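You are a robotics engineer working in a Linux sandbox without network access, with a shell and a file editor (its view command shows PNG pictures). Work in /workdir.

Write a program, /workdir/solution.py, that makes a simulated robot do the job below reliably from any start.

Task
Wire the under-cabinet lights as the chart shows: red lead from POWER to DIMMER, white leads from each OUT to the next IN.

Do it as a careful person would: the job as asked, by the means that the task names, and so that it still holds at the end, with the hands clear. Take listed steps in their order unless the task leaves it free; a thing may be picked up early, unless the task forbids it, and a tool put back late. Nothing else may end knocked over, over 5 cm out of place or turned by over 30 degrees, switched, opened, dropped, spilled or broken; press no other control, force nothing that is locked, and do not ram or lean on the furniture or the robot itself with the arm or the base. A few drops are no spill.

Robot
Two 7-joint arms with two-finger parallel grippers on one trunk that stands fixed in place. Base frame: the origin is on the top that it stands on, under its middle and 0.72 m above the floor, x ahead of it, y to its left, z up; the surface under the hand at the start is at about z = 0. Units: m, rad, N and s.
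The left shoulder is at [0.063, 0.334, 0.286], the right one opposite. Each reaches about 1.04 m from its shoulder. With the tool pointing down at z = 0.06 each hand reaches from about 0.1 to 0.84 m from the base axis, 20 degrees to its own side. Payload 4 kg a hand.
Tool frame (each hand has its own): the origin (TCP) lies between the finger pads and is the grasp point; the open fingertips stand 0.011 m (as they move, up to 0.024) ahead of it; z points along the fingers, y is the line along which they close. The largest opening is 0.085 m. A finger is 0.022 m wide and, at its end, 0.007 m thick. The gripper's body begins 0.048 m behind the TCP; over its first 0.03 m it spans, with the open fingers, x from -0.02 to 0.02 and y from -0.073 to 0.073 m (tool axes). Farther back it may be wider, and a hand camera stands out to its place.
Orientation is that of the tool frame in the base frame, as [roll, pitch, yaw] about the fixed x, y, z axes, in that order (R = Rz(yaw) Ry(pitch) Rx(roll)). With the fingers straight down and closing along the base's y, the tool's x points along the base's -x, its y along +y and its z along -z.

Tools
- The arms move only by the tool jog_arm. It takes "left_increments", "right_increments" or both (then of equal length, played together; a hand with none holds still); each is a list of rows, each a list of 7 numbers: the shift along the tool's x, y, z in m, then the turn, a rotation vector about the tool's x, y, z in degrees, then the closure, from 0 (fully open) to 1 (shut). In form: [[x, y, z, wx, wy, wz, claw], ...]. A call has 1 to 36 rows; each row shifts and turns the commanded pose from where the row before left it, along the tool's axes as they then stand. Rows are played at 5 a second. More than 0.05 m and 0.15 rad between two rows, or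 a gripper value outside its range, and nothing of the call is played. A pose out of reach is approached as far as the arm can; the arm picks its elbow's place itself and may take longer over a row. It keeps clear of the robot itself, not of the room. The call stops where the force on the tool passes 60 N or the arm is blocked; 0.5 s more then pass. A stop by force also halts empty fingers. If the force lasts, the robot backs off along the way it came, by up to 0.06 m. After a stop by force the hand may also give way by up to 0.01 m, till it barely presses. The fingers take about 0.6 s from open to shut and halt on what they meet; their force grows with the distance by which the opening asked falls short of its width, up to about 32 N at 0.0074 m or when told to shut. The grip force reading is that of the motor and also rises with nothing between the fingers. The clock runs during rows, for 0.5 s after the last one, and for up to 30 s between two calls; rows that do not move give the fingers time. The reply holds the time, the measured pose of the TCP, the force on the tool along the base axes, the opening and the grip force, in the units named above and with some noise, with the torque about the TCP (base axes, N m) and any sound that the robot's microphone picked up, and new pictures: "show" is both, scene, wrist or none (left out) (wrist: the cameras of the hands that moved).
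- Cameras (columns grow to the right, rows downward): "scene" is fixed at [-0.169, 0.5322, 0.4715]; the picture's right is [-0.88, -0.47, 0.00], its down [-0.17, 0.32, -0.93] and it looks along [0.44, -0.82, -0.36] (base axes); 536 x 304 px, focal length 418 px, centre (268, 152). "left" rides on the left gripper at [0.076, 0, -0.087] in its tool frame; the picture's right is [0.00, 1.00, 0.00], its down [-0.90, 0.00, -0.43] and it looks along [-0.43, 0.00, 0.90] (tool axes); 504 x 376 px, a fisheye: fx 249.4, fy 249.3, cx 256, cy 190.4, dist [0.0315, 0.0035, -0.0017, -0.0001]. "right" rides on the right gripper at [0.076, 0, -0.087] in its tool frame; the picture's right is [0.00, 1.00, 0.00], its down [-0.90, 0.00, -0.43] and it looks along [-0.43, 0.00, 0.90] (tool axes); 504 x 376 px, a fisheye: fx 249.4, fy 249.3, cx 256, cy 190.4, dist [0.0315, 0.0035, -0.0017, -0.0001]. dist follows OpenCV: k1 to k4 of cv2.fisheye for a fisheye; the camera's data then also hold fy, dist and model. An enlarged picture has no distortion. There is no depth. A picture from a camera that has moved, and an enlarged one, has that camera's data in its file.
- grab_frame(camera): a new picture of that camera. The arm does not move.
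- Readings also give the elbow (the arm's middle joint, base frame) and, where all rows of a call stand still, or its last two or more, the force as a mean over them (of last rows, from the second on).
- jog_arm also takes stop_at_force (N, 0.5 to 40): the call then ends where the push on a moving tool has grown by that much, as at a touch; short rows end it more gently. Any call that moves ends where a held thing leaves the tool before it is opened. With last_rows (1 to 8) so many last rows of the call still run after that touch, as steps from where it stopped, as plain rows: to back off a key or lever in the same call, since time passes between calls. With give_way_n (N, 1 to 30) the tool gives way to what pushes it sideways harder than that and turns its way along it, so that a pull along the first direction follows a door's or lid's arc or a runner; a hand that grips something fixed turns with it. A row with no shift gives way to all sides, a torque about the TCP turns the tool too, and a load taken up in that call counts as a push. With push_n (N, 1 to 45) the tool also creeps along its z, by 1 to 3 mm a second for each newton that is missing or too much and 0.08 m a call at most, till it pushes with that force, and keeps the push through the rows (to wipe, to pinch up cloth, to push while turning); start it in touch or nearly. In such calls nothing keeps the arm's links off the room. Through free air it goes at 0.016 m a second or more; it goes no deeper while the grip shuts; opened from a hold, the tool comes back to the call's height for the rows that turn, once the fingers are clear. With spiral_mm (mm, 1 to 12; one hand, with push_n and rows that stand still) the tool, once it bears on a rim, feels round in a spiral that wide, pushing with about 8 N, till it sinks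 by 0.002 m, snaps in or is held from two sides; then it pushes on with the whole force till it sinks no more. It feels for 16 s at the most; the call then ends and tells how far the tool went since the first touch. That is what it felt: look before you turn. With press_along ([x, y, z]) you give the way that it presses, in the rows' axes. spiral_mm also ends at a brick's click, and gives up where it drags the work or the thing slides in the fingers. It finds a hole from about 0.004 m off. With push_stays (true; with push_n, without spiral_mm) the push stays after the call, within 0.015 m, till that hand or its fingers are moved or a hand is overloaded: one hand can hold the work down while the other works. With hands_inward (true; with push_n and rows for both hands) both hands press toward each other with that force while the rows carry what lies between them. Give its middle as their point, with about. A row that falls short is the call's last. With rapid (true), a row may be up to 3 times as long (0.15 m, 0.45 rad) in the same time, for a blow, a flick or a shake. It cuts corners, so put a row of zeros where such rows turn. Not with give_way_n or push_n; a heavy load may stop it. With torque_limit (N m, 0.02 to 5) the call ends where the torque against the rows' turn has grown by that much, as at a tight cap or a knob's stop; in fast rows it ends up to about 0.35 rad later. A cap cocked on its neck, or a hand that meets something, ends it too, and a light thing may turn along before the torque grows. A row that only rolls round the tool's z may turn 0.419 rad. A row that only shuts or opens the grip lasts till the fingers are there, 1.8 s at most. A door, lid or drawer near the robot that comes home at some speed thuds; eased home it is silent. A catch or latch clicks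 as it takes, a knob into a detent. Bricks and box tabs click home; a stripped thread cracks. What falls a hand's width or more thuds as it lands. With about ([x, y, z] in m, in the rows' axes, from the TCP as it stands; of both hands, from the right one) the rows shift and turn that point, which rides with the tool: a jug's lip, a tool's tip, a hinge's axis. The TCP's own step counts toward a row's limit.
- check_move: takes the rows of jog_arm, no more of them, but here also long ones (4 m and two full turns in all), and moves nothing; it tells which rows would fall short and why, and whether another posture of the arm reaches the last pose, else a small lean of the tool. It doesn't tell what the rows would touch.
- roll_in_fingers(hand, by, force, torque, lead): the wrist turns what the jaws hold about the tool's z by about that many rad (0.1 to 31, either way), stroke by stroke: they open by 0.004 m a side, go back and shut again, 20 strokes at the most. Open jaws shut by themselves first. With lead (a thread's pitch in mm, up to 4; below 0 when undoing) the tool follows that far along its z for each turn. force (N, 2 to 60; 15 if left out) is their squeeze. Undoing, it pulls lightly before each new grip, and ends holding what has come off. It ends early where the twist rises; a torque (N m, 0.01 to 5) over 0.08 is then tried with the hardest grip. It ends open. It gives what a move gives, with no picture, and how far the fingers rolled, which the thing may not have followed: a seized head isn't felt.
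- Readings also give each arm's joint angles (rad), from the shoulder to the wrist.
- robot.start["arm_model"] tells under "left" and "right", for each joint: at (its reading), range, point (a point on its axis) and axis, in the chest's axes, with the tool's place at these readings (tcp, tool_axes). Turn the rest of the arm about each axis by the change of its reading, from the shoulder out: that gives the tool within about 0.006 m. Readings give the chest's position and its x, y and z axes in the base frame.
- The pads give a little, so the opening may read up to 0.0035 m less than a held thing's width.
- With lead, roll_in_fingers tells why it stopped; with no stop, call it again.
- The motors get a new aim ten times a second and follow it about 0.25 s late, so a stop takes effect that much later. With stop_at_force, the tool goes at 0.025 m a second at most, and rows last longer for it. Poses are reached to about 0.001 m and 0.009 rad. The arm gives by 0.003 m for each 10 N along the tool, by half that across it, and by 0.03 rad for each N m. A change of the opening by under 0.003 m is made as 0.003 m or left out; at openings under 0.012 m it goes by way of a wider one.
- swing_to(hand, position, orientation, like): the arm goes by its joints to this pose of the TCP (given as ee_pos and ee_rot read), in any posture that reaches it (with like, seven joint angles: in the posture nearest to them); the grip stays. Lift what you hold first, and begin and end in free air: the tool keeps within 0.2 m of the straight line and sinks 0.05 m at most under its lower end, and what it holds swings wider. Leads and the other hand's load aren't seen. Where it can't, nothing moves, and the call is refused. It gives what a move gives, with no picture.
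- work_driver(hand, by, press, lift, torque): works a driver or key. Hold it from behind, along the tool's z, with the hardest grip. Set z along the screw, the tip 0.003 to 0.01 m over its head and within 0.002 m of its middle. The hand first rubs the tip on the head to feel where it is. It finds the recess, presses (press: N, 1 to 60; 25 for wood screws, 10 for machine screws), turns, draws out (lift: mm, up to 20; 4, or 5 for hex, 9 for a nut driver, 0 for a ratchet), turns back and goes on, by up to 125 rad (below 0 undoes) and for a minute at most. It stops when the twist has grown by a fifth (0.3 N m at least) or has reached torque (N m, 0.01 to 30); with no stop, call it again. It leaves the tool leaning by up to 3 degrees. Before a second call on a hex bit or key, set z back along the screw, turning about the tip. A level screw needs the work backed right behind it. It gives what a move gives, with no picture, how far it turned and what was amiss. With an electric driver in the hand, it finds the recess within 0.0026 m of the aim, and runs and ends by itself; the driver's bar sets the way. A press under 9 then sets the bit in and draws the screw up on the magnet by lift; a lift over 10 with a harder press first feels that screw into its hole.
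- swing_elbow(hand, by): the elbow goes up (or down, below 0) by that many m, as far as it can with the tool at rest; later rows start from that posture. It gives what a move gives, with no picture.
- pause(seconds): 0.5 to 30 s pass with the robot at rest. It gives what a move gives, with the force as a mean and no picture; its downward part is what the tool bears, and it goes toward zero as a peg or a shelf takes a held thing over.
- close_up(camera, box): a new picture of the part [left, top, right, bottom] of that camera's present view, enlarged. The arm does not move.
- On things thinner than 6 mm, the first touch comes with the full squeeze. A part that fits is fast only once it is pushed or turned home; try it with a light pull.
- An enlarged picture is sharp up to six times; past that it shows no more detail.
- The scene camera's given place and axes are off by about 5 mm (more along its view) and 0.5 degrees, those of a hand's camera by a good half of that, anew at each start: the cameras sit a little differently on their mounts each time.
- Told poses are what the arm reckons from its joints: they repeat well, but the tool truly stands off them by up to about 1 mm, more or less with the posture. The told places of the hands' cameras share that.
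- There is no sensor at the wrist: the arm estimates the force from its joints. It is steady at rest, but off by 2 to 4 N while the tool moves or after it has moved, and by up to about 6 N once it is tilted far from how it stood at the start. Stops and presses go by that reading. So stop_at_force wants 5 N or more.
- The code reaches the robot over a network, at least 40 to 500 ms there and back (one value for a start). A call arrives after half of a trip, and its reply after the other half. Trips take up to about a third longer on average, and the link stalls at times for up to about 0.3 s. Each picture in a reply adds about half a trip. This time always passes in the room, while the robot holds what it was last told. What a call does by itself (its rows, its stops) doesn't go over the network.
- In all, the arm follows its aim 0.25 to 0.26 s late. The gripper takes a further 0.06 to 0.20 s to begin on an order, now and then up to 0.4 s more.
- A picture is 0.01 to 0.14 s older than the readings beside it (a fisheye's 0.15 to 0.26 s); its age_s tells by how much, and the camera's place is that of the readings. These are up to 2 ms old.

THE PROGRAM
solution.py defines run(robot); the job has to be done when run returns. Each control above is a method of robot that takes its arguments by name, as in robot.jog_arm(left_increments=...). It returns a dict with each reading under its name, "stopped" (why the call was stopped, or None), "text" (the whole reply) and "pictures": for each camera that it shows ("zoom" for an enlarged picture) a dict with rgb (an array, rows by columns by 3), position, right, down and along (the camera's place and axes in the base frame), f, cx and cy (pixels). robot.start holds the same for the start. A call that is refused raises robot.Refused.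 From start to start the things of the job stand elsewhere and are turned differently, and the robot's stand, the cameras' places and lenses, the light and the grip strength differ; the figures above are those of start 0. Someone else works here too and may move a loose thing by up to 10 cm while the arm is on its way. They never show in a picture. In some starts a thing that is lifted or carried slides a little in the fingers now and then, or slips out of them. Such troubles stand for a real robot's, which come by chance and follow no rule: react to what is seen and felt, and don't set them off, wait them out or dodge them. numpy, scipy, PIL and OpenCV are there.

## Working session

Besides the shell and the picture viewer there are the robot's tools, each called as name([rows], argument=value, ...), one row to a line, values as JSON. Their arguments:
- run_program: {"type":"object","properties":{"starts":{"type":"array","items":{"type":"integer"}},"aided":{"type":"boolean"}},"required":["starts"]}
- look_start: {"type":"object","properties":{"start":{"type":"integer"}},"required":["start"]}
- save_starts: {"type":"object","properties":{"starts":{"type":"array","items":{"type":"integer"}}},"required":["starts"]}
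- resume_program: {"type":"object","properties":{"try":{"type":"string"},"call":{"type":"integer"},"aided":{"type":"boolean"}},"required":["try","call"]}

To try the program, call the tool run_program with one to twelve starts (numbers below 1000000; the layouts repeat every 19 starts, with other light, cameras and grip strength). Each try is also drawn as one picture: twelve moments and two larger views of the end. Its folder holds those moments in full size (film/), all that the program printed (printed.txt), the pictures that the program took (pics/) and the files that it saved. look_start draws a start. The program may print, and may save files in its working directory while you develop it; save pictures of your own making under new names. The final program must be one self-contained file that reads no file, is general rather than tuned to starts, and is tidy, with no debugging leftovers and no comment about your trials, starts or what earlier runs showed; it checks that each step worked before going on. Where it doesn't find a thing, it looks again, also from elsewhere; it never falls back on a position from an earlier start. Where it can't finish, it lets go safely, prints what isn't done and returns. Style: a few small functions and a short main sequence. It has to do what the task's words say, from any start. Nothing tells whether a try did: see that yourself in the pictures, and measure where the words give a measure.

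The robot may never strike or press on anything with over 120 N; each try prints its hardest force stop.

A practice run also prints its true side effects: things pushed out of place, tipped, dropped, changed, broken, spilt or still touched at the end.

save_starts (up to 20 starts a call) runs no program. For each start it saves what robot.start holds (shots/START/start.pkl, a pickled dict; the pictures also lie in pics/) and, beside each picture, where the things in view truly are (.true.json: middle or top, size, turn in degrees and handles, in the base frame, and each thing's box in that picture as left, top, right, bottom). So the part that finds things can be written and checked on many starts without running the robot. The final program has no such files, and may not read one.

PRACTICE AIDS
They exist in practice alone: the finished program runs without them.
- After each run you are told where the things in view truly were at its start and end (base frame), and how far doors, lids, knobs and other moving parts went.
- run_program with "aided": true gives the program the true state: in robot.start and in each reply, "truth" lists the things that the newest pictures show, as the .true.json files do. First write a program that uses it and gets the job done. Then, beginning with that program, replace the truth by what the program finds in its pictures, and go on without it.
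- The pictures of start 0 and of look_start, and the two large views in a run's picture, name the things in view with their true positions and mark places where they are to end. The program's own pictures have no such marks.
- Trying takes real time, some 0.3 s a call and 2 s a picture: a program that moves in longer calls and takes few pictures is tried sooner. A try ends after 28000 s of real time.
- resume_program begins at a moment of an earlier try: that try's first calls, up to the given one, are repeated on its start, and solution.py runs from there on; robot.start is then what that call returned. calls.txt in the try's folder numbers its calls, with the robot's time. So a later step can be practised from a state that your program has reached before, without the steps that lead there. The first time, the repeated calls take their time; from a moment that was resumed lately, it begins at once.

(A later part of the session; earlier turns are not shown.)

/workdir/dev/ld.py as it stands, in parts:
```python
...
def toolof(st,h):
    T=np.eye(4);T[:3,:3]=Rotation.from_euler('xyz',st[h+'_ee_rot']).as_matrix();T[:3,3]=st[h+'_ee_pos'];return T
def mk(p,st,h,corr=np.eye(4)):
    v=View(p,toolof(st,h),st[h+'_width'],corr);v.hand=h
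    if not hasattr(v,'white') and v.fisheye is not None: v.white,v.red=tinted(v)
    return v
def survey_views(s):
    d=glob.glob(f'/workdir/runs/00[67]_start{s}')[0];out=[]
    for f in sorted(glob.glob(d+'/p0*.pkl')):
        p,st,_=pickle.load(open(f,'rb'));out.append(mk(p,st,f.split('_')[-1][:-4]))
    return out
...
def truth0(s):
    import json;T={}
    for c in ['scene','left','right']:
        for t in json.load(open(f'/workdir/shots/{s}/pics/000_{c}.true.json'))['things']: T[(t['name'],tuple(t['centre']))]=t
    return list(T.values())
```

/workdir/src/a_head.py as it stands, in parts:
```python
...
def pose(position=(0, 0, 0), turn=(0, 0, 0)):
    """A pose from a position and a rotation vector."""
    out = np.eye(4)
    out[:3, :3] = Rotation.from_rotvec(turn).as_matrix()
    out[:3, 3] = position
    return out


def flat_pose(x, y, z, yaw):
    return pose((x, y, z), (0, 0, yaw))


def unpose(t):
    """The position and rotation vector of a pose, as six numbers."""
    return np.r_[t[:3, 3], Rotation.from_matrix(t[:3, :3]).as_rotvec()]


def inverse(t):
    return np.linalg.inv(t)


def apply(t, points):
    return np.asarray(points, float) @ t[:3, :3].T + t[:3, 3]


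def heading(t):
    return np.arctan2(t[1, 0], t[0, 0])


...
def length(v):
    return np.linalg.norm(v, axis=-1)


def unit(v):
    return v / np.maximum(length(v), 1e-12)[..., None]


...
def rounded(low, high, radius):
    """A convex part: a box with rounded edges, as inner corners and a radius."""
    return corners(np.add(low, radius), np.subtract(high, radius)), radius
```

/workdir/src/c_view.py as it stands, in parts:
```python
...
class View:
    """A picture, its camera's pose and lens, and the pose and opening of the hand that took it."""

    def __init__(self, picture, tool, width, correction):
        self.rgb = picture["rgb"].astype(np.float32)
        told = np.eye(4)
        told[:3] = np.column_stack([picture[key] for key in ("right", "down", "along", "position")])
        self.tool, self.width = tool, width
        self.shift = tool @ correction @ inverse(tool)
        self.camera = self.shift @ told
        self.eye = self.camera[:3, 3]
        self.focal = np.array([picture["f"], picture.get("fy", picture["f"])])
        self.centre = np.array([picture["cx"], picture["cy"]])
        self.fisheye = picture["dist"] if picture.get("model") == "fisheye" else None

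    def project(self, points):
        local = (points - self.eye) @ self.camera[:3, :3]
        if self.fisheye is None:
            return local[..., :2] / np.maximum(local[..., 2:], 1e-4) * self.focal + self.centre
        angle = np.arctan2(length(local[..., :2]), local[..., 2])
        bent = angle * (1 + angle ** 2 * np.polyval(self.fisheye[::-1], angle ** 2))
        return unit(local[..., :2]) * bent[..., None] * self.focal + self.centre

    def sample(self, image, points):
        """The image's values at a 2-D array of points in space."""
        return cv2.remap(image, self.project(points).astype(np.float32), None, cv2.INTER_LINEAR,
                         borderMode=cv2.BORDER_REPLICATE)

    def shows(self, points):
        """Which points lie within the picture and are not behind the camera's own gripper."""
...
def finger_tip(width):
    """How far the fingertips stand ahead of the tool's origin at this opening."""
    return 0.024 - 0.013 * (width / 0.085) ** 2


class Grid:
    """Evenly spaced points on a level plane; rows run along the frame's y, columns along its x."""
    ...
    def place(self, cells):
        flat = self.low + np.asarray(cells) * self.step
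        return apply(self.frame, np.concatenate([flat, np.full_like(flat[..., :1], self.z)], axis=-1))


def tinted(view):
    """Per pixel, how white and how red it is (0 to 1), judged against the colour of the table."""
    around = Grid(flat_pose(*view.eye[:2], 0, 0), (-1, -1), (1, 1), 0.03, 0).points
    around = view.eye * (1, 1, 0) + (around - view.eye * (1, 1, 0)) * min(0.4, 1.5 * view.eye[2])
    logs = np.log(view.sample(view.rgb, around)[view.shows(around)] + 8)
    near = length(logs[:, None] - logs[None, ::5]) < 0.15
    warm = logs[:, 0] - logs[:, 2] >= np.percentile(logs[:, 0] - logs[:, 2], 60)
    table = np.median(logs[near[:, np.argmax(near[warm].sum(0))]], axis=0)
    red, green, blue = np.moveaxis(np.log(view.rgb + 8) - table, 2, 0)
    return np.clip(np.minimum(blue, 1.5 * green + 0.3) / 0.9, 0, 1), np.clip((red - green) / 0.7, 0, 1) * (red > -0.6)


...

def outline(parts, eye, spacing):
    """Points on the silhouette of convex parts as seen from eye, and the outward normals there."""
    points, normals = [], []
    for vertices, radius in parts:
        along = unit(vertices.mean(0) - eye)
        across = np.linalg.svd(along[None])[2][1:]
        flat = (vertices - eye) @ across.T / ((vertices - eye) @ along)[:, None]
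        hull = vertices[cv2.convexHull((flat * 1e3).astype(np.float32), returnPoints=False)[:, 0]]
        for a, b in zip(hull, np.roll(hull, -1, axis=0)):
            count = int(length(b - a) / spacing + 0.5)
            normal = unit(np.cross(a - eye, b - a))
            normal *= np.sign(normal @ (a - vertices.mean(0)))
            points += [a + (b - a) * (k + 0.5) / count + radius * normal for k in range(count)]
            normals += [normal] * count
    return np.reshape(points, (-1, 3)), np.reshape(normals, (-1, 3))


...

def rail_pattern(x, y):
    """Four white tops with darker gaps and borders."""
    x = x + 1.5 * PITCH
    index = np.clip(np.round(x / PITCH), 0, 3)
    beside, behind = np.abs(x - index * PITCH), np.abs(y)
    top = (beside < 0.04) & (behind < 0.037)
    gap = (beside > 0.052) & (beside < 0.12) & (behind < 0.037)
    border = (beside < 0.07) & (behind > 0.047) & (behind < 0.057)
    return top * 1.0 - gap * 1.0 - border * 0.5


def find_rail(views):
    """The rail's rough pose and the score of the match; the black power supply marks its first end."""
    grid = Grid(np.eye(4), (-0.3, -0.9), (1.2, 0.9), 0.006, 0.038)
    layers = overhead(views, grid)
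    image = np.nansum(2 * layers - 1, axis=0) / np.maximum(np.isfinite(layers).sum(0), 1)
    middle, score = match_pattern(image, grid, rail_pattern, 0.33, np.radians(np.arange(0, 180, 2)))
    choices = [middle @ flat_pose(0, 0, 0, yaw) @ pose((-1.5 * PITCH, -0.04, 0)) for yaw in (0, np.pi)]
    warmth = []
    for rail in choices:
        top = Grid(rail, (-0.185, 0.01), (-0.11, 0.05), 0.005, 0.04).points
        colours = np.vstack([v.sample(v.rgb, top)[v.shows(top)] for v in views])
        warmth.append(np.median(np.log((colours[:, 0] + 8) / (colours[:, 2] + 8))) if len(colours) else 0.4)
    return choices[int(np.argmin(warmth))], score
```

View /workdir/dev/s.png

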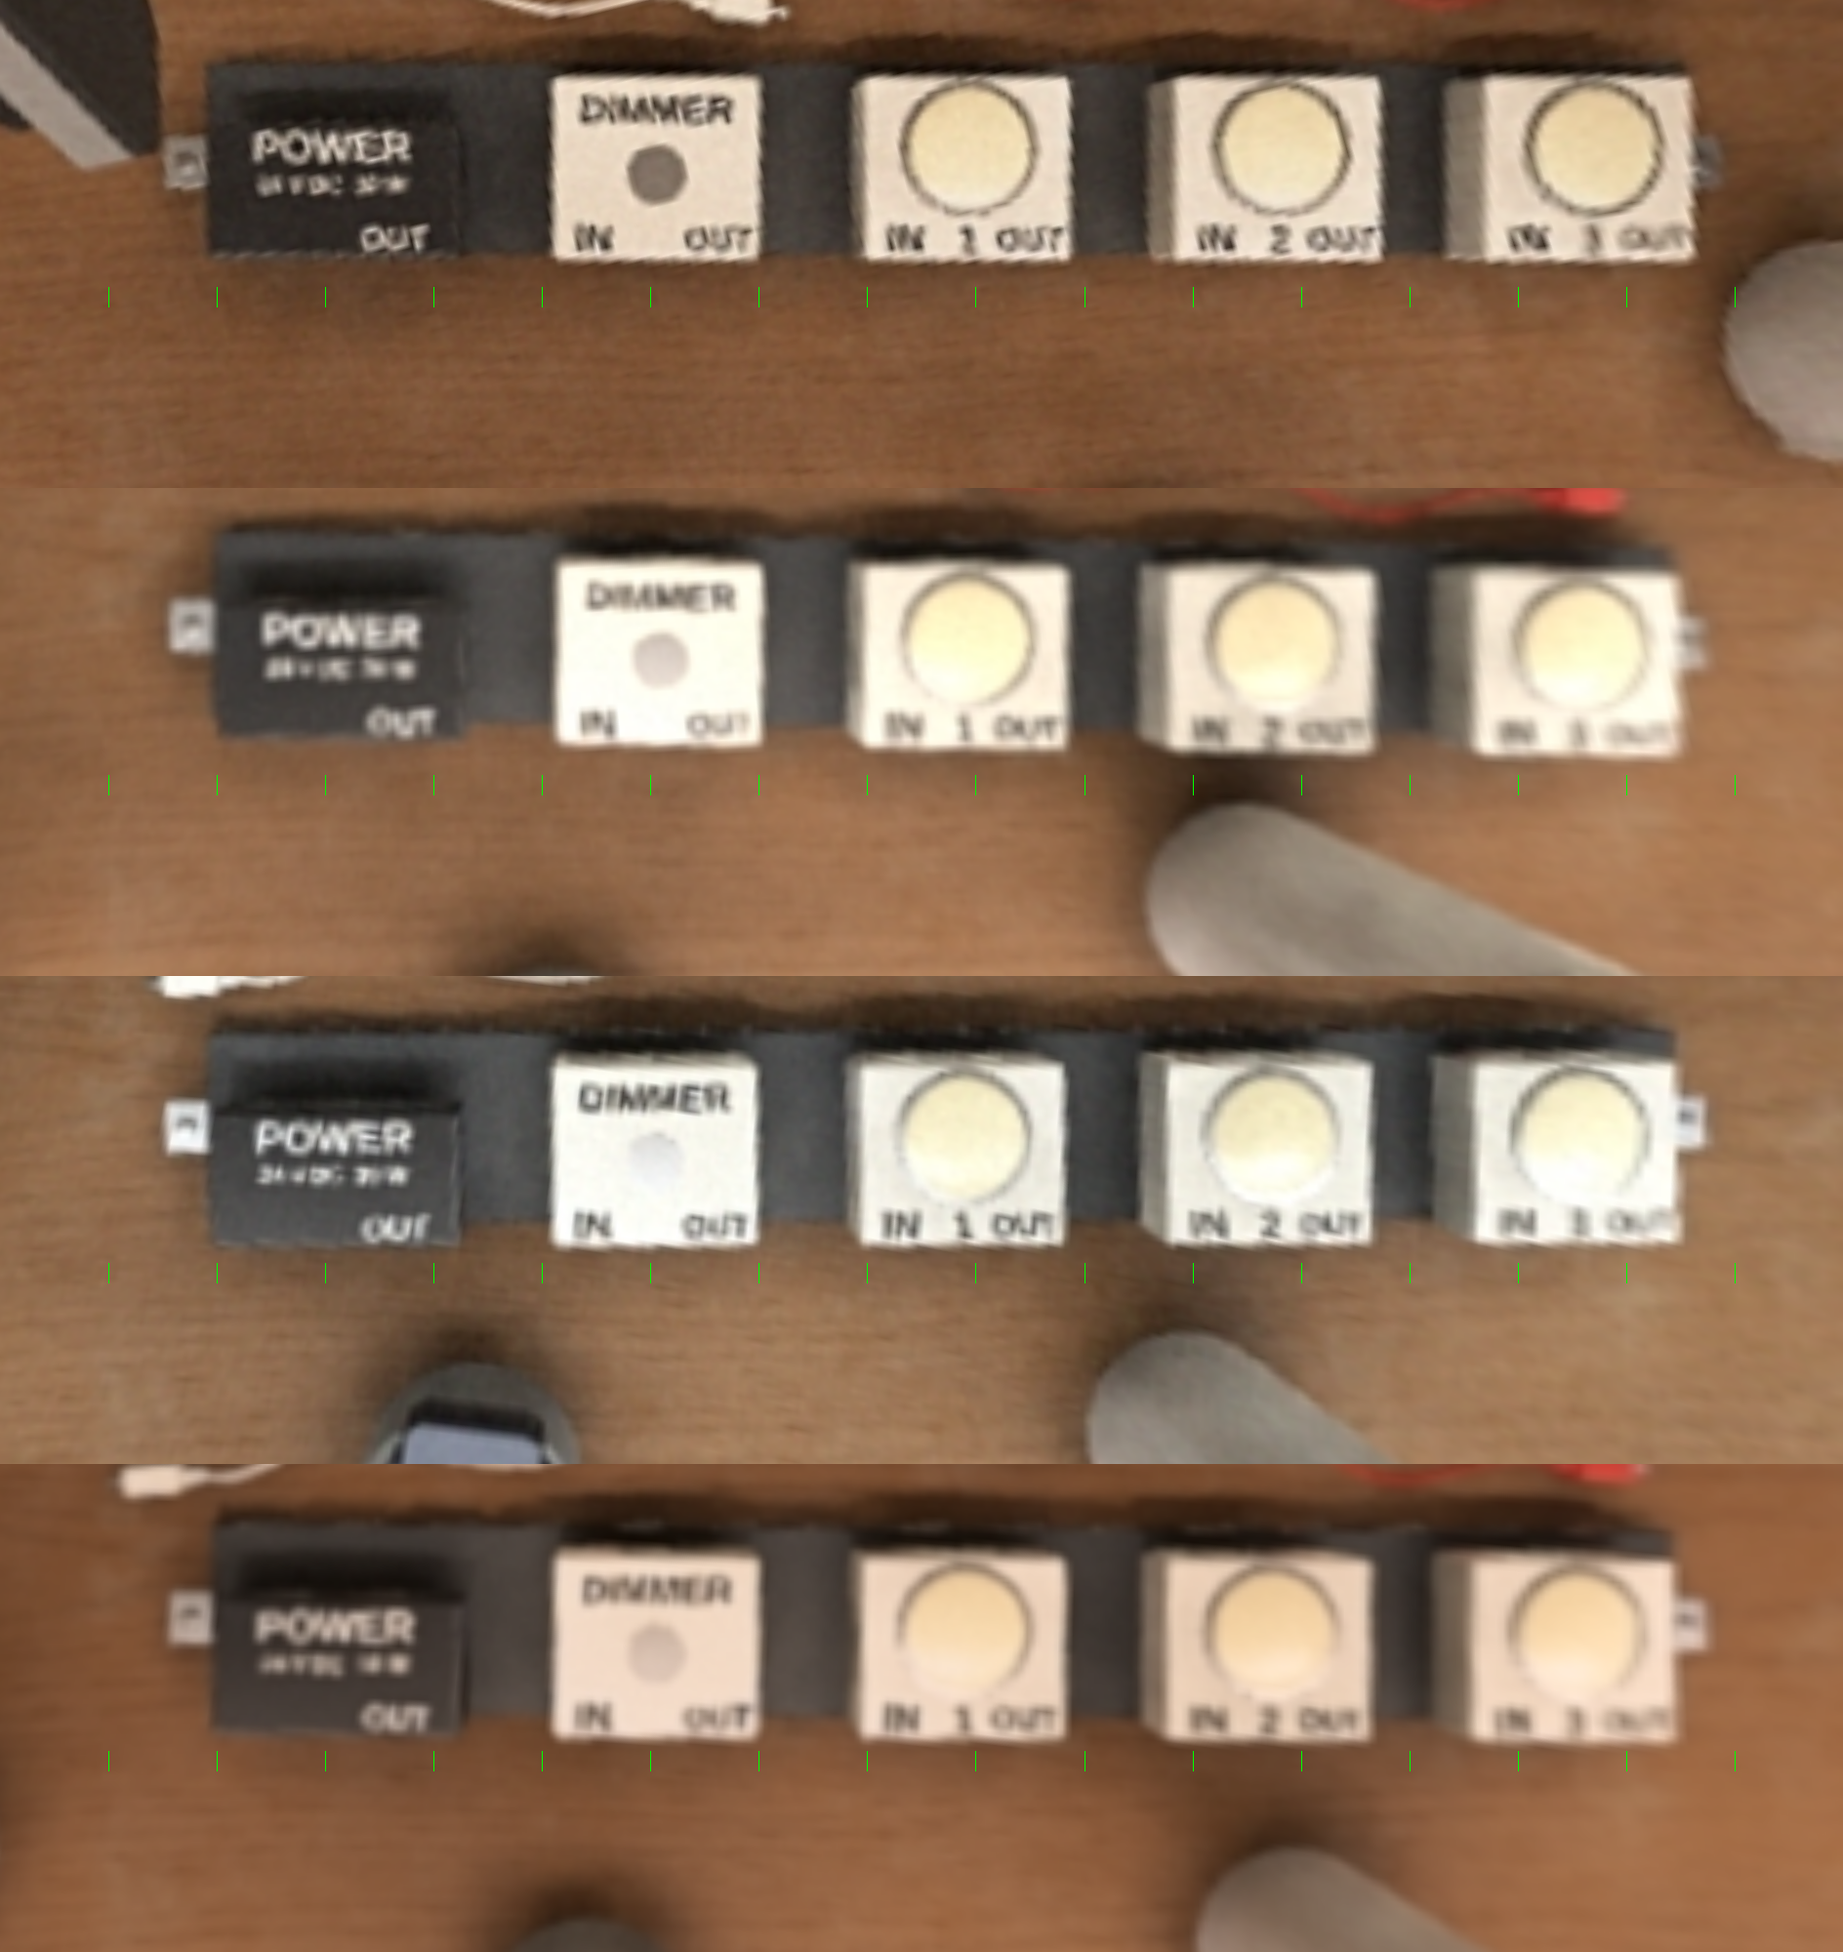

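```bash
cd /workdir && cat > src/b_model.py <<'E'
# ---------------------------------------------------------------- the things of the job

PITCH = 0.135
MODULES = [((k * PITCH - 0.044, 0, 0.012), (k * PITCH + 0.044, 0.08, 0.038)) for k in range(4)]
MODULE_PARTS = [rounded(low, high, 0.002) for low, high in MODULES]
RAIL_BOXES = MODULES + [((-0.198, 0, 0.012), (-0.086, 0.062, 0.042)), ((-0.223, 0, 0), (0.493, 0.086, 0.012)),
                        ((0.1, 0.018, 0.03), (0.44, 0.078, 0.044))]
BENCH = ((-0.51, -0.335), (0.79, 0.545))  # in the frame of the rail that is screwed to it; the wall is at its back
CHART_WIDTH, CHART_LEAN, CHART_DEPTH, CHART_HEIGHT = 0.42, 0.143, 0.193, 0.265

SOCKET_HEIGHT = 0.026
SOCKETS = {"POWER OUT": -0.113, "DIMMER IN": -0.027, "DIMMER OUT": 0.027, "1 IN": 0.108, "1 OUT": 0.162,
           "2 IN": 0.243, "2 OUT": 0.297, "3 IN": 0.378}
WIRING = [("red", "POWER OUT", "DIMMER IN"), ("white", "DIMMER OUT", "1 IN"), ("white", "1 OUT", "2 IN"),
          ("white", "2 OUT", "3 IN")]

PLUG_HALF, PLUG_FRONT, PIN, PLUG_TAIL, CABLE = 0.0065, 0.0125, 0.009, -0.0245, 0.225
PLUG_PARTS = [rounded((-PLUG_FRONT, -PLUG_HALF, -PLUG_HALF), (PLUG_FRONT, PLUG_HALF, PLUG_HALF), 0.0012)]


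def seat(rail, socket, roll=0.0):
    """The pose of a plug that is home in a socket, rolled about its pin."""
    return rail @ flat_pose(SOCKETS[socket], -PLUG_FRONT, SOCKET_HEIGHT, np.pi / 2) @ pose(turn=(roll, 0, 0))


E
cat > src/d_body.py <<'E'


# ---------------------------------------------------------------- the arms and the room that they need

SHOULDER = {"left": np.array([0.06, 0.33, 0.286]), "right": np.array([0.06, -0.33, 0.286])}
SENSE = {"left": np.array([-1, 1, 1, 1, 1, 1, 1]), "right": np.array([1, 1, -1, 1, -1, 1, -1])}
UPPER_ARM, FOREARM, HAND = 0.421, 0.314, 0.3095
LOWEST = np.array([-2.9, -1.0, -2.9, 0.35, -2.9, -1.98, -2.9])
HIGHEST = np.array([2.9, 1.9, 2.9, 2.505, 2.9, 1.98, 2.9])
EFFORT = np.array([1, 1, 0.7, 1, 0.5, 0.6, 0.3])
SWIVELS = np.array([0, 0.2, -0.2, 0.45, -0.45, 0.75, -0.75])
ABOUT_FACE = np.diag([-1.0, -1, 1])


def euler(axes, angles):
    return Rotation.from_euler(axes, angles).as_matrix()


def forward(hand, postures):
    """Elbow, wrist and tool pose for each row of joint angles."""
    angles = np.atleast_2d(postures) * SENSE[hand]
    upper = euler("ZYZ", angles[:, :3])
    lower = upper @ euler("Y", angles[:, 3:4])
    elbow = SHOULDER[hand] + UPPER_ARM * upper[:, :, 2]
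    wrist = elbow + FOREARM * lower[:, :, 2]
    tool = np.tile(np.eye(4), (len(angles), 1, 1))
    tool[:, :3, :3] = lower @ euler("ZYZ", angles[:, 4:]) @ ABOUT_FACE
    tool[:, :3, 3] = wrist + HAND * tool[:, :3, 2]
    return elbow, wrist, tool


def ball_joint(turn, flipped):
    """The z-y-z angles of rotations, with the middle angle below zero where flipped."""
    sign = np.where(flipped, -1, 1)
    return np.stack([np.arctan2(sign * turn[..., 1, 2], sign * turn[..., 0, 2]),
                     sign * np.arccos(np.clip(turn[..., 2, 2], -1, 1)),
                     np.arctan2(sign * turn[..., 2, 1], -sign * turn[..., 2, 0])], axis=-1)


def backward(hand, tools):
    """Joint angles for tool poses, with one more axis: each swivel of the elbow, with either flip of the wrist."""
    tools = np.asarray(tools)[..., None, :, :]
    reach = tools[..., :3, 3] - HAND * tools[..., :3, 2] - SHOULDER[hand]
    span, along = length(reach)[..., None], unit(reach)
    side = unit(np.cross((0, 0, 1), along))
    axis = np.cos(SWIVELS)[:, None] * side + np.sin(SWIVELS)[:, None] * np.cross(along, side)
    rise = np.arccos(np.clip((UPPER_ARM ** 2 + span ** 2 - FOREARM ** 2) / (2 * UPPER_ARM * span), -1, 1))
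    first = np.cos(rise) * along + np.sin(rise) * np.cross(along, axis)
    second = unit(reach - UPPER_ARM * first)
    upper, lower = (np.stack([np.cross(axis, link), axis, link], axis=-1) for link in (first, second))
    shoulder = ball_joint(upper, upper[..., 2, 0] > 0)
    bend = np.arccos(np.clip((first * second).sum(-1, keepdims=True), -1, 1))
    turn = lower.swapaxes(-1, -2) @ tools[..., :3, :3] @ ABOUT_FACE
    flips = [np.concatenate([shoulder, bend, ball_joint(turn, flip)], axis=-1) for flip in (False, True)]
    return np.concatenate(flips, axis=-2) * SENSE[hand]


def hand_balls(width):
    """Balls (x, y, z, radius) in the tool frame that cover the hand, with more to spare away from the tips."""
    tip, pad = finger_tip(width), width / 2
    half = [(x, pad + 0.0035, tip - z, 0.0035) for x in (-0.0078, 0.0078) for z in (0.0032, 0.009, 0.015)]
    half += [(x, pad + 0.0065, tip - z, 0.0065) for x in (-0.005, 0.005) for z in (0.022, 0.03, 0.038)]
    half += [(x, pad + y, tip - z, 0.012) for x in (-0.008, 0.008) for y, z in ((0.011, 0.052), (0.027, 0.066))]
    half += [(0, 0.049 + 0.12 * width, -0.067, 0.024), (0, 0.018, -0.066, 0.026), (0.064, 0.024, -0.152, 0.032)]
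    middle = [(0, 0, -0.105, 0.048), (0, 0, -0.15, 0.052), (0, 0, -0.2, 0.054), (0, 0, -0.25, 0.056),
              (-0.04, 0, -0.098, 0.028), (-0.04, 0, -0.12, 0.028), (0.085, 0, -0.098, 0.03), (0.055, 0, -0.112, 0.022)]
    return np.vstack([half, np.multiply(half, (1, -1, 1, 1)), middle])


def box_distance(points, low, high):
    outside = np.abs(points - np.add(low, high) / 2) - np.subtract(high, low) / 2
    return length(np.maximum(outside, 0)) + np.minimum(outside.max(-1), 0)


def rod_distance(points, a, b, radius):
    offset, span = points - a, np.subtract(b, a)
    share = np.clip((offset * span).sum(-1) / (span * span).sum(-1), 0, 1)
    return length(offset - share[..., None] * span) - radius


class Room:
    """What a hand and its arm have to keep clear of."""

    def __init__(self, rail, chart):
        self.rail, self.chart = rail, chart
        self.plugged = set()
        self.postures = {}

    def fixture_distance(self, points):
        """To the rail with its modules, the chart and the wall."""
        local = apply(inverse(self.rail), points)
        gap = BENCH[1][1] - local[..., 1]
        low = local[..., 2] < 0.16
        if low.any():
            gap[low] = np.min([gap[low]] + [box_distance(local[low], *box) for box in RAIL_BOXES], axis=0)
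        x, y, z = np.moveaxis(apply(inverse(self.chart), points), -1, 0)
        front = (CHART_LEAN * z - CHART_HEIGHT * y) / np.hypot(CHART_LEAN, CHART_HEIGHT)
        return np.minimum(gap, np.max([front, np.abs(x) - CHART_WIDTH / 2, y - CHART_DEPTH, z - CHART_HEIGHT], axis=0))

    def robot_distance(self, points, hand):
        """To the trunk, both arms' columns, and the other arm."""
        other = HANDS[hand == "left"]
        elbow, wrist, tool = (part[0] for part in forward(other, self.postures[other]))
        rods = [((-0.01, 0, 0), (-0.01, 0, 0.05), 0.05), ((-0.01, 0, 0.1), (-0.1, 0, 0.5), 0.025),
                (SHOULDER[other], elbow, 0.075), (elbow, wrist, 0.07), (wrist, tool[:3, 3], 0.11)]
        for top in SHOULDER.values():
            rods += [(top * (1, 1, 0), top, 0.046), (top, top + (0, 0, 0.01), 0.068)]
        return np.min([rod_distance(points, *rod) for rod in rods]
                      + [box_distance(points, (-0.12, -0.032, 0.07), (0.062, 0.032, 0.105))], axis=0)

    def distance(self, points, hand):
        return np.minimum(self.fixture_distance(points), self.robot_distance(points, hand))

    def clearance(self, hand, postures, width):
        """The least free space round the arm and hand in each posture; below zero for one beyond the joints' range."""
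        shape, postures = np.shape(postures)[:-1], np.reshape(postures, (-1, 7))
        result = np.full(len(postures), -1.0)
        within = np.all((postures > LOWEST) & (postures < HIGHEST), axis=1)
        if within.any():
            elbow, wrist, tool = forward(hand, postures[within])
            balls = hand_balls(width)
            points = balls[:, :3] @ tool[:, :3, :3].swapaxes(1, 2) + tool[:, None, :3, 3]
            own = rod_distance(points, SHOULDER[hand], elbow[:, None], 0.055)
            steps = np.linspace(0, 1, 6)[:, None]
            links = np.concatenate([elbow[:, None] + 0.65 * steps * (SHOULDER[hand] - elbow)[:, None],
                                    wrist[:, None] + steps * (elbow - wrist)[:, None]], axis=1)
            around = np.minimum(self.distance(points, hand), own) - balls[:, 3]
            above = np.where(balls[:, 3] > 0.007, points[..., 2] - balls[:, 3], 1)
            result[within] = np.hstack([around, above, self.distance(links, hand) - 0.068]).min(1)
        return result.reshape(shape)
E
cat > dev/t12.py <<'E'
exec(open('/workdir/dev/ld.py').read())
import time
for s in (0,3,8):
    st=pickle.load(open(f'shots/{s}/start.pkl','rb'))
    for h in HANDS:
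        q=np.array(st[h+'_joint angles']);e,w,T=forward(h,q);print(e[0]-st[h+'_elbow'],unpose(inverse(toolof(st,h))@T[0]))
        Q=backward(h,T[0]);print(np.abs(forward(h,Q)[2]-T[0]).max(),Q[np.argmin(length(Q-q))],q)
E
python dev/t12.py
```

```text
[-0.0027 -0.0054 -0.0004] [-0.0018  0.0003  0.0008 -0.0017  0.0013  0.0015]
6.661338147750939e-16 [0.6944 0.5212 0.     0.976  0.     1.6461 2.448 ] [ 0.62   0.524 -0.15   0.976  0.075  1.648  2.398]
[-0.0031  0.0061  0.0011] [ 0.0075  0.0015 -0.0031  0.0007 -0.0002  0.0021]
7.771561172376096e-16 [-0.1112  0.2901  0.5703  1.553  -0.159   1.3449 -2.4451] [-0.096  0.293  0.592  1.553 -0.166  1.346 -2.438]
[ 0.0007 -0.0065 -0.0018] [-0.0054 -0.0018  0.004   0.001  -0.0012 -0.0024]
4.458239333260394e-16 [ 0.2855  0.7266 -0.6195  0.998   0.3964  1.5195  2.3436] [ 0.307  0.717 -0.565  0.998  0.36   1.511  2.365]
[-0.0092  0.0054  0.0021] [ 0.0134 -0.0007 -0.0044  0.0014  0.0022  0.001 ]
7.845015869561989e-16 [ 0.5456  0.3637  1.1167  1.48   -0.3236  1.4986 -2.5734] [ 0.565  0.379  1.159  1.48  -0.344  1.506 -2.552]
[ 0.0085 -0.0055 -0.0025] [-0.0114 -0.0003  0.0055 -0.0008 -0.0001  0.0008]
5.551115123125783e-16 [-0.3908  0.4677 -0.9127  1.491   0.3712  1.3668  2.5934] [-0.478  0.534 -1.101  1.491  0.476  1.41   2.496]
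[ 0.0027  0.007  -0.0004] [-0.0074  0.0006  0.0022  0.0004 -0.0004  0.0001]
6.946483319114627e-16 [ 0.1268  0.3261 -0.497   1.4     0.1546  1.4537  2.5215] [ 0.021  0.349 -0.661  1.4    0.213  1.464  2.466]
```

```bash
cd /workdir && python - <<'E'
s=open('src/c_view.py').read()
i=s.index('def rail_pattern')
s=s[:i]
s=s.replace('''        self.fisheye = picture["dist"] if picture.get("model") == "fisheye" else None
''','''        self.fisheye = picture["dist"] if picture.get("model") == "fisheye" else None
        self.table = table_colour(self) if table is None else table
        red, green, blue = np.moveaxis(np.log(self.rgb + 8) - self.table, 2, 0)
        self.tint = {"white": np.clip(np.minimum(blue, 1.5 * green + 0.3) / 0.9, 0, 1),
                     "red": np.clip((red - green) / 0.7, 0, 1) * (red > -0.6)}
        self.edges = {"white": self.rgb[..., 2].copy(), "red": 100 * np.maximum(red - green, 0) * np.minimum(np.exp(red + 0.7), 1)}
''').replace('def __init__(self, picture, tool, width, correction):','def __init__(self, picture, tool, width, correction, table=None):')
a=s.index('def tinted');b=s.index('def outline')
s=s[:a]+'''def table_colour(view):
    """The logarithm of the commonest warm colour under the camera."""
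    around = Grid(flat_pose(*view.eye[:2], 0, 0), (-1, -1), (1, 1), 0.03, 0).points
    around = view.eye * (1, 1, 0) + (around - view.eye * (1, 1, 0)) * min(0.4, 1.5 * view.eye[2])
    logs = np.log(view.sample(view.rgb, around)[view.shows(around)] + 8)
    near = length(logs[:, None] - logs[None, ::5]) < 0.15
    warm = logs[:, 0] - logs[:, 2] >= np.percentile(logs[:, 0] - logs[:, 2], 60)
    return np.median(logs[near[:, np.argmax(near[warm].sum(0))]], axis=0).astype(np.float32)


def overhead(views, colour, grid):
    """From -1 to 1, whether the views show that colour at the grid's points; 0 where none shows the point."""
    seen = np.array([view.shows(grid.points) for view in views])
    layers = np.array([2 * view.sample(view.tint[colour], grid.points) - 1 for view in views])
    return ((seen * layers).sum(0) / np.maximum(seen.sum(0), 1)).astype(np.float32)


def match_pattern(image, grid, pattern, reach, yaws, count=1):
    """The best (score, level pose) pairs at which pattern(x, y), with weights from -1 to 1, matches an image."""
    cells = int(reach / grid.step)
    x, y = np.meshgrid(*[np.arange(-cells, cells + 1) * grid.step] * 2)
    best, best_yaw = np.full(image.shape, -1.0), np.zeros(image.shape)
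    for yaw in yaws:
        weights = pattern(x * np.cos(yaw) + y * np.sin(yaw), y * np.cos(yaw) - x * np.sin(yaw)).astype(np.float32)
        score = cv2.filter2D(image, -1, weights / np.abs(weights).sum(), borderType=cv2.BORDER_CONSTANT)
        best_yaw[score > best] = yaw
        best = np.maximum(best, score)
    rows, columns = np.nonzero(best == ndimage.maximum_filter(best, int(0.6 * cells) * 2 + 1))
    peaks = sorted(zip(best[rows, columns], rows, columns), reverse=True)[:count]
    return [(score, flat_pose(*grid.place((column, row))[:2], 0, best_yaw[row, column] + heading(grid.frame)))
            for score, row, column in peaks]


'''+s[b:]
s+='''def rail_pattern(x, y):
    """Four white tops with darker gaps and borders."""
    x = x + 1.5 * PITCH
    index = np.clip(np.round(x / PITCH), 0, 3)
    beside, behind = np.abs(x - index * PITCH), np.abs(y)
    top = (beside < 0.04) & (behind < 0.037)
    gap = (beside > 0.052) & (beside < 0.12) & (behind < 0.037)
    border = (beside < 0.07) & (behind > 0.047) & (behind < 0.057)
    return top * 1.0 - gap * 1.0 - border * 0.5


def warmth(views, rail, low, high):
    """How much redder than blue a patch on the modules' level is, against the table; None if no view shows it."""
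    top = Grid(rail, low, high, 0.004, 0.04).points
    logs = np.vstack([np.log(view.sample(view.rgb, top)[view.shows(top)] + 8) - view.table for view in views])
    return np.median(logs[:, 0] - logs[:, 2]) if len(logs) else None


def find_rail(views):
    """The rail's rough pose, or None. At its first end the supply is black and the dimmer has no yellow lens."""
    grid = Grid(np.eye(4), (-0.3, -0.9), (1.2, 0.9), 0.006, 0.038)
    (score, middle), = match_pattern(overhead(views, "white", grid), grid, rail_pattern, 0.33,
                                     np.radians(np.arange(0, 180, 2)))
    choices = [middle @ flat_pose(0, 0, 0, yaw) @ pose((-1.5 * PITCH, -0.04, 0)) for yaw in (0, np.pi)]
    lead = 0.0
    for low, high, contrast in (((-0.185, 0.01), (-0.11, 0.05), 0.7), ((-0.014, 0.026), (0.014, 0.054), 0.25)):
        first, second = (warmth(views, rail, low, high) for rail in choices)
        if first is not None and second is not None:
            lead += (second - first) / contrast
    return choices[int(lead < 0)] if score > 0.55 and abs(lead) > 0.4 else None


def chart_pattern(x, y):
    """The chart's front foot: white behind it, table before it and past its ends."""
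    along = np.abs(x) - CHART_WIDTH / 2
    sheet = (along < 0) & (y > 0.002) & (y < 0.014)
    before = (along < 0.04) & (y < -0.002) & (y > -0.014)
    past = (along > 0.006) & (along < 0.04) & (y >= -0.002) & (y < 0.01)
    return sheet * 1.0 - before - past


def find_chart(views, rail):
    """The score and pose of the best place for the chart on the bench behind the rail."""
    grid = Grid(rail, (-0.45, 0.1), (0.75, 0.5), 0.003, 0)
    return match_pattern(overhead(views, "white", grid), grid, chart_pattern, 0.255,
                         np.radians(np.arange(-35, 36)))[0]


def plug_pattern(x, y):
    """A plug's body and tail, with bare table beside them and past the pin."""
    y = np.abs(y)
    body = (np.abs(x) < 0.011) & (y < 0.0055)
    tail = (x < -0.013) & (x > -0.03) & (y < 0.002)
    beside = (np.abs(x) < 0.012) & (y > 0.0105) & (y < 0.0135)
    shoulders = (np.abs(x) > 0.018) & (np.abs(x) < 0.025) & (y > 0.006) & (y < 0.01)
    ahead = (x > 0.026) & (x < 0.033) & (y < 0.006)
    return body + 1.5 * tail - 1.0 * beside - shoulders - ahead


def spot_plugs(view, colour, room, middle, reach):
    """(score, rough pose) of what looks like a plug lying on the bench near a point."""
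    grid = Grid(flat_pose(*middle[:2], 0, heading(room.rail)), -np.array(reach), reach, 0.001, PLUG_HALF)
    found = match_pattern(overhead([view], colour, grid), grid, plug_pattern, 0.035,
                          np.radians(np.arange(0, 360, 7.5)), 12)
    return [(score, plug @ pose((0, 0, PLUG_HALF))) for score, plug in found if score > 0.45]
'''
open('src/c_view.py','w').write(s)
s=open('dev/ld.py').read()
s=s.replace('''def mk(p,st,h,corr=np.eye(4)):
    v=View(p,toolof(st,h),st[h+'_width'],corr);v.hand=h
    if not hasattr(v,'white') and v.fisheye is not None: v.white,v.red=tinted(v)
    return v''','''def mk(p,st,h,corr=np.eye(4),table=None):
    v=View(p,toolof(st,h),st[h+'_width'],corr,table);v.hand=h
    return v''')
open('dev/ld.py','w').write(s)
E
cat > dev/t13.py <<'E'
exec(open('/workdir/dev/ld.py').read())
import time
rails=pickle.load(open('dev/rails.pkl','rb'));charts={};plugs={}
for s in range(19):
    vs=survey_views(s);T=find_rail(vs);t=time.time()
    sc,C=find_chart(vs,rails[s]);t=time.time()-t;charts[s]=C
    tr=truth0(s);ct=[x for x in tr if 'chart' in x['name']][0]
    room=Room(rails[s],C)
    out=[]
    P=[(x['name'][0],np.array(x['centre'])) for x in tr if 'plug' in x['name']]
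    got={};false=[]
    for v in vs:
        for col in('white','red'):
            for score,p in spot_plugs(v,col,room,apply(rails[s],(0.135,0.1,0)),(0.5,0.3)):
                d=[length(c[:2]-p[:2,3]) if n==col[0] else 9 for n,c in P];k=int(np.argmin(d))
                if d[k]<0.012: got.setdefault(k,[]).append((score,p,col))
                else: false.append((round(float(score),2),col[0],apply(inverse(rails[s]),p[:3,3])[:2].round(2).tolist()))
    plugs[s]=[max(g,key=lambda e:e[0]) for g in got.values()]
    print(s,None if T is None else unpose(inverse(rails[s])@T)[[0,1,5]],'chart',round(sc,2),apply(inverse(C),ct['centre'])[:2],round(t,1),len(P),[round(float(e[0]),2) for e in plugs[s]],sorted(false,reverse=True)[:3])
pickle.dump((charts,plugs),open('dev/things.pkl','wb'))
E
python dev/t13.py
```

```text
0 [0.0018 0.0013 0.0118] chart 0.93 [0.0077 0.0961] 0.3 8 [0.98, 0.98, 0.96, 0.97, 0.94, 0.86, 0.86, 0.94] [(0.83, 'r', [0.04, 0.37]), (0.81, 'w', [-0.16, 0.05]), (0.79, 'w', [-0.13, 0.04])]
1 [0.008  0.0024 0.0085] chart 0.92 [-0.0022  0.099 ] 0.3 8 [0.98, 0.98, 0.98, 0.97, 0.97, 0.98, 0.8, 0.8] [(0.85, 'w', [-0.16, 0.05]), (0.82, 'r', [0.06, 0.36]), (0.82, 'r', [0.01, 0.36])]
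2 [ 0.001   0.0048 -0.0113] chart 0.77 [0.0036 0.0933] 0.3 8 [0.98, 0.97, 0.98, 0.98, 0.96, 0.97, 0.83, 0.83] [(0.82, 'w', [-0.17, 0.05]), (0.8, 'w', [-0.12, 0.05]), (0.78, 'r', [0.08, 0.35])]
3 [ 0.0013  0.0015 -0.0199] chart 0.86 [0.0038 0.1   ] 0.3 8 [0.97, 0.95, 0.97, 0.82, 0.86, 0.99, 0.97, 0.96] [(0.83, 'w', [-0.17, 0.05]), (0.8, 'w', [-0.21, 0.05]), (0.78, 'w', [0.29, 0.29])]
4 [ 0.0029  0.0035 -0.0023] chart 0.91 [0.0042 0.098 ] 0.3 8 [0.97, 0.98, 0.96, 0.96, 0.97, 0.84, 0.87, 0.97] [(0.82, 'r', [-0.05, 0.35]), (0.82, 'r', [-0.07, 0.35]), (0.8, 'r', [-0.03, 0.35])]
5 [ 0.0003  0.0006 -0.0076] chart 0.88 [-0.0037  0.0949] 0.3 8 [0.97, 0.95, 0.97, 0.95, 0.94, 0.85, 0.83, 0.95] [(0.88, 'w', [-0.16, 0.06]), (0.83, 'w', [-0.2, 0.06]), (0.77, 'w', [0.13, 0.32])]
6 [0.0031 0.0072 0.0021] chart 0.81 [-0.0022  0.1019] 0.3 8 [0.98, 0.98, 0.97, 0.97, 0.97, 0.97, 0.79, 0.76] [(0.83, 'w', [-0.12, 0.05]), (0.82, 'w', [-0.16, 0.04]), (0.8, 'w', [-0.17, 0.05])]
7 [ 0.0027  0.0094 -0.017 ] chart 0.96 [0.0042 0.0976] 0.3 8 [0.98, 0.98, 0.97, 0.96, 0.85, 0.83, 0.98, 0.95] [(0.98, 'w', [0.19, 0.19]), (0.96, 'w', [-0.26, 0.11]), (0.95, 'w', [-0.19, 0.17])]
8 None chart 0.86 [0.0065 0.0952] 0.3 8 [0.98, 0.97, 0.88, 0.84, 0.72, 0.79, 0.95, 0.82] [(0.81, 'w', [-0.14, 0.06]), (0.8, 'w', [-0.19, 0.06]), (0.77, 'w', [-0.25, 0.18])]
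9 [-0.004   0.0026 -0.0063] chart 0.96 [0.0003 0.0995] 0.3 8 [0.99, 0.98, 0.96, 0.94, 0.83, 0.87, 0.97, 0.96] [(0.83, 'r', [-0.09, 0.36]), (0.79, 'r', [-0.07, 0.37]), (0.79, 'r', [-0.14, 0.33])]
10 [-0.0012  0.0052 -0.0191] chart 0.7 [0.0033 0.0979] 0.3 8 [0.94, 0.98, 0.85, 0.96, 0.77, 0.9, 0.9, 0.78] [(0.81, 'w', [-0.16, 0.07]), (0.75, 'w', [-0.2, 0.07]), (0.74, 'w', [0.11, 0.31])]
11 [-0.0014  0.      0.006 ] chart 0.94 [0.0009 0.0988] 0.3 8 [0.98, 0.97, 0.98, 0.95, 0.9, 0.96, 0.83, 0.77] [(0.96, 'w', [-0.16, 0.18]), (0.91, 'w', [-0.24, 0.11]), (0.87, 'w', [-0.16, 0.05])]
12 [-0.0002  0.0057 -0.0222] chart 0.82 [-0.0084  0.0995] 0.3 8 [0.97, 0.96, 0.98, 0.86, 0.91, 0.73, 0.78, 0.94] [(0.8, 'w', [-0.12, 0.06]), (0.79, 'w', [-0.16, 0.06]), (0.78, 'w', [-0.12, 0.06])]
13 [0.0011 0.0021 0.0054] chart 0.95 [-0.0065  0.0978] 0.3 8 [0.97, 0.98, 0.97, 0.84, 0.98, 0.83, 0.98, 0.94] [(0.85, 'w', [-0.16, 0.05]), (0.79, 'w', [-0.2, 0.04]), (0.73, 'w', [0.08, 0.07])]
14 [-0.003  -0.0016 -0.0176] chart 0.84 [-0.2982  0.2051] 0.3 8 [0.97, 0.97, 0.95, 0.95, 0.91, 0.94, 0.68, 0.71] [(0.77, 'w', [-0.12, 0.07]), (0.77, 'r', [0.08, 0.36]), (0.76, 'r', [0.02, 0.37])]
15 [-0.0016  0.0053 -0.0111] chart 0.94 [-0.3119  0.2011] 0.3 8 [0.98, 0.97, 0.93, 0.93, 0.97, 0.77, 0.73, 0.96] [(0.94, 'w', [0.19, 0.22]), (0.81, 'w', [-0.17, 0.06]), (0.8, 'w', [-0.13, 0.06])]
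16 [0.0036 0.0013 0.0086] chart 0.82 [0.0053 0.0957] 0.3 8 [0.93, 0.94, 0.95, 0.95, 0.84, 0.89, 0.82, 0.81] [(0.89, 'w', [-0.16, 0.06]), (0.86, 'w', [-0.2, 0.06]), (0.74, 'w', [0.2, 0.23])]
17 [-0.0003  0.0023 -0.0016] chart 0.94 [-0.0064  0.0977] 0.3 8 [0.99, 0.98, 0.98, 0.97, 0.96, 0.83, 0.84, 0.98] [(0.97, 'w', [0.42, 0.17]), (0.86, 'w', [-0.15, 0.04]), (0.85, 'w', [-0.15, 0.04])]
18 [-0.0015  0.0049 -0.0106] chart 0.9 [-0.0039  0.1008] 0.3 8 [0.98, 0.98, 0.97, 0.98, 0.98, 0.96, 0.86, 0.82] [(0.8, 'w', [-0.13, 0.04]), (0.79, 'w', [-0.17, 0.04]), (0.75, 'r', [0.14, 0.33])]
```

```bash
cd /workdir && cat > dev/t14.py <<'E'
exec(open('/workdir/dev/ld.py').read())
rails=pickle.load(open('dev/rails.pkl','rb'));charts,plugs=pickle.load(open('dev/things.pkl','rb'))
for s in (14,15): print([(x['name'],x['centre']) for x in truth0(s) if 'plug' not in x['name'] and 'lead' not in x['name']])
for s in range(19):
    vs=survey_views(s);T=rails[s];F=T@flat_pose(3*PITCH,0.08,0,np.pi)
    print(s,[np.round([warmth(vs,r,l,h) or np.nan for r in (T,F)],2) for l,h in (((-0.185, 0.01), (-0.11, 0.05)),((-0.014, 0.026), (0.014, 0.054)))])
ims=[]
for s in (7,11,15,17):
    for v in survey_views(s)[::3]:
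        im=v.rgb.astype(np.uint8).copy()
        for x in truth0(s):
            if 'plug' in x['name']: cv2.circle(im,tuple(int(a) for a in v.project(np.array(x['centre']))),8,(0,255,0))
        ims.append(im)
sheet(ims,4)
E
python dev/t14.py
```

```text
[('wiring chart', [0.614, 0.264, 0.133])]
[('wiring chart', [0.533, 0.25, 0.133])]
0 [array([-0.61, -0.06], dtype=float32), array([-0.59, -0.52], dtype=float32)]
1 [array([-0.61, -0.04], dtype=float32), array([-0.58, -0.52], dtype=float32)]
2 [array([-0.62, -0.04], dtype=float32), array([-0.55, -0.57], dtype=float32)]
3 [array([-0.6 , -0.04], dtype=float32), array([-0.58, -0.46], dtype=float32)]
4 [array([-0.58, -0.04], dtype=float32), array([-0.62, -0.5 ], dtype=float32)]
5 [array([-0.62, -0.04], dtype=float32), array([-0.54, -0.47], dtype=float32)]
6 [array([-0.6 , -0.04], dtype=float32), array([-0.59, -0.5 ], dtype=float32)]
7 [array([-0.57, -0.  ], dtype=float32), array([-0.55, -0.44], dtype=float32)]
8 [array([-0.6 , -0.72], dtype=float32), array([-0.57, -0.47], dtype=float32)]
9 [array([-0.58, -0.03], dtype=float32), array([-0.6 , -0.52], dtype=float32)]
10 [array([-0.61, -0.08], dtype=float32), array([-0.59, -0.48], dtype=float32)]
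11 [array([-0.61, -0.06], dtype=float32), array([-0.61, -0.57], dtype=float32)]
12 [array([-0.59, -0.  ], dtype=float32), array([-0.58, -0.51], dtype=float32)]
13 [array([-0.6 , -0.06], dtype=float32), array([-0.59, -0.49], dtype=float32)]
14 [array([-0.6 ,  0.06], dtype=float32), array([-0.55, -0.48], dtype=float32)]
15 [array([-0.59,  0.01], dtype=float32), array([-0.57, -0.47], dtype=float32)]
16 [array([-0.63, -0.05], dtype=float32), array([-0.58, -0.46], dtype=float32)]
17 [array([-0.59, -0.02], dtype=float32), array([-0.59, -0.48], dtype=float32)]
18 [array([-0.6 , -0.04], dtype=float32), array([-0.58, -0.46], dtype=float32)]
```

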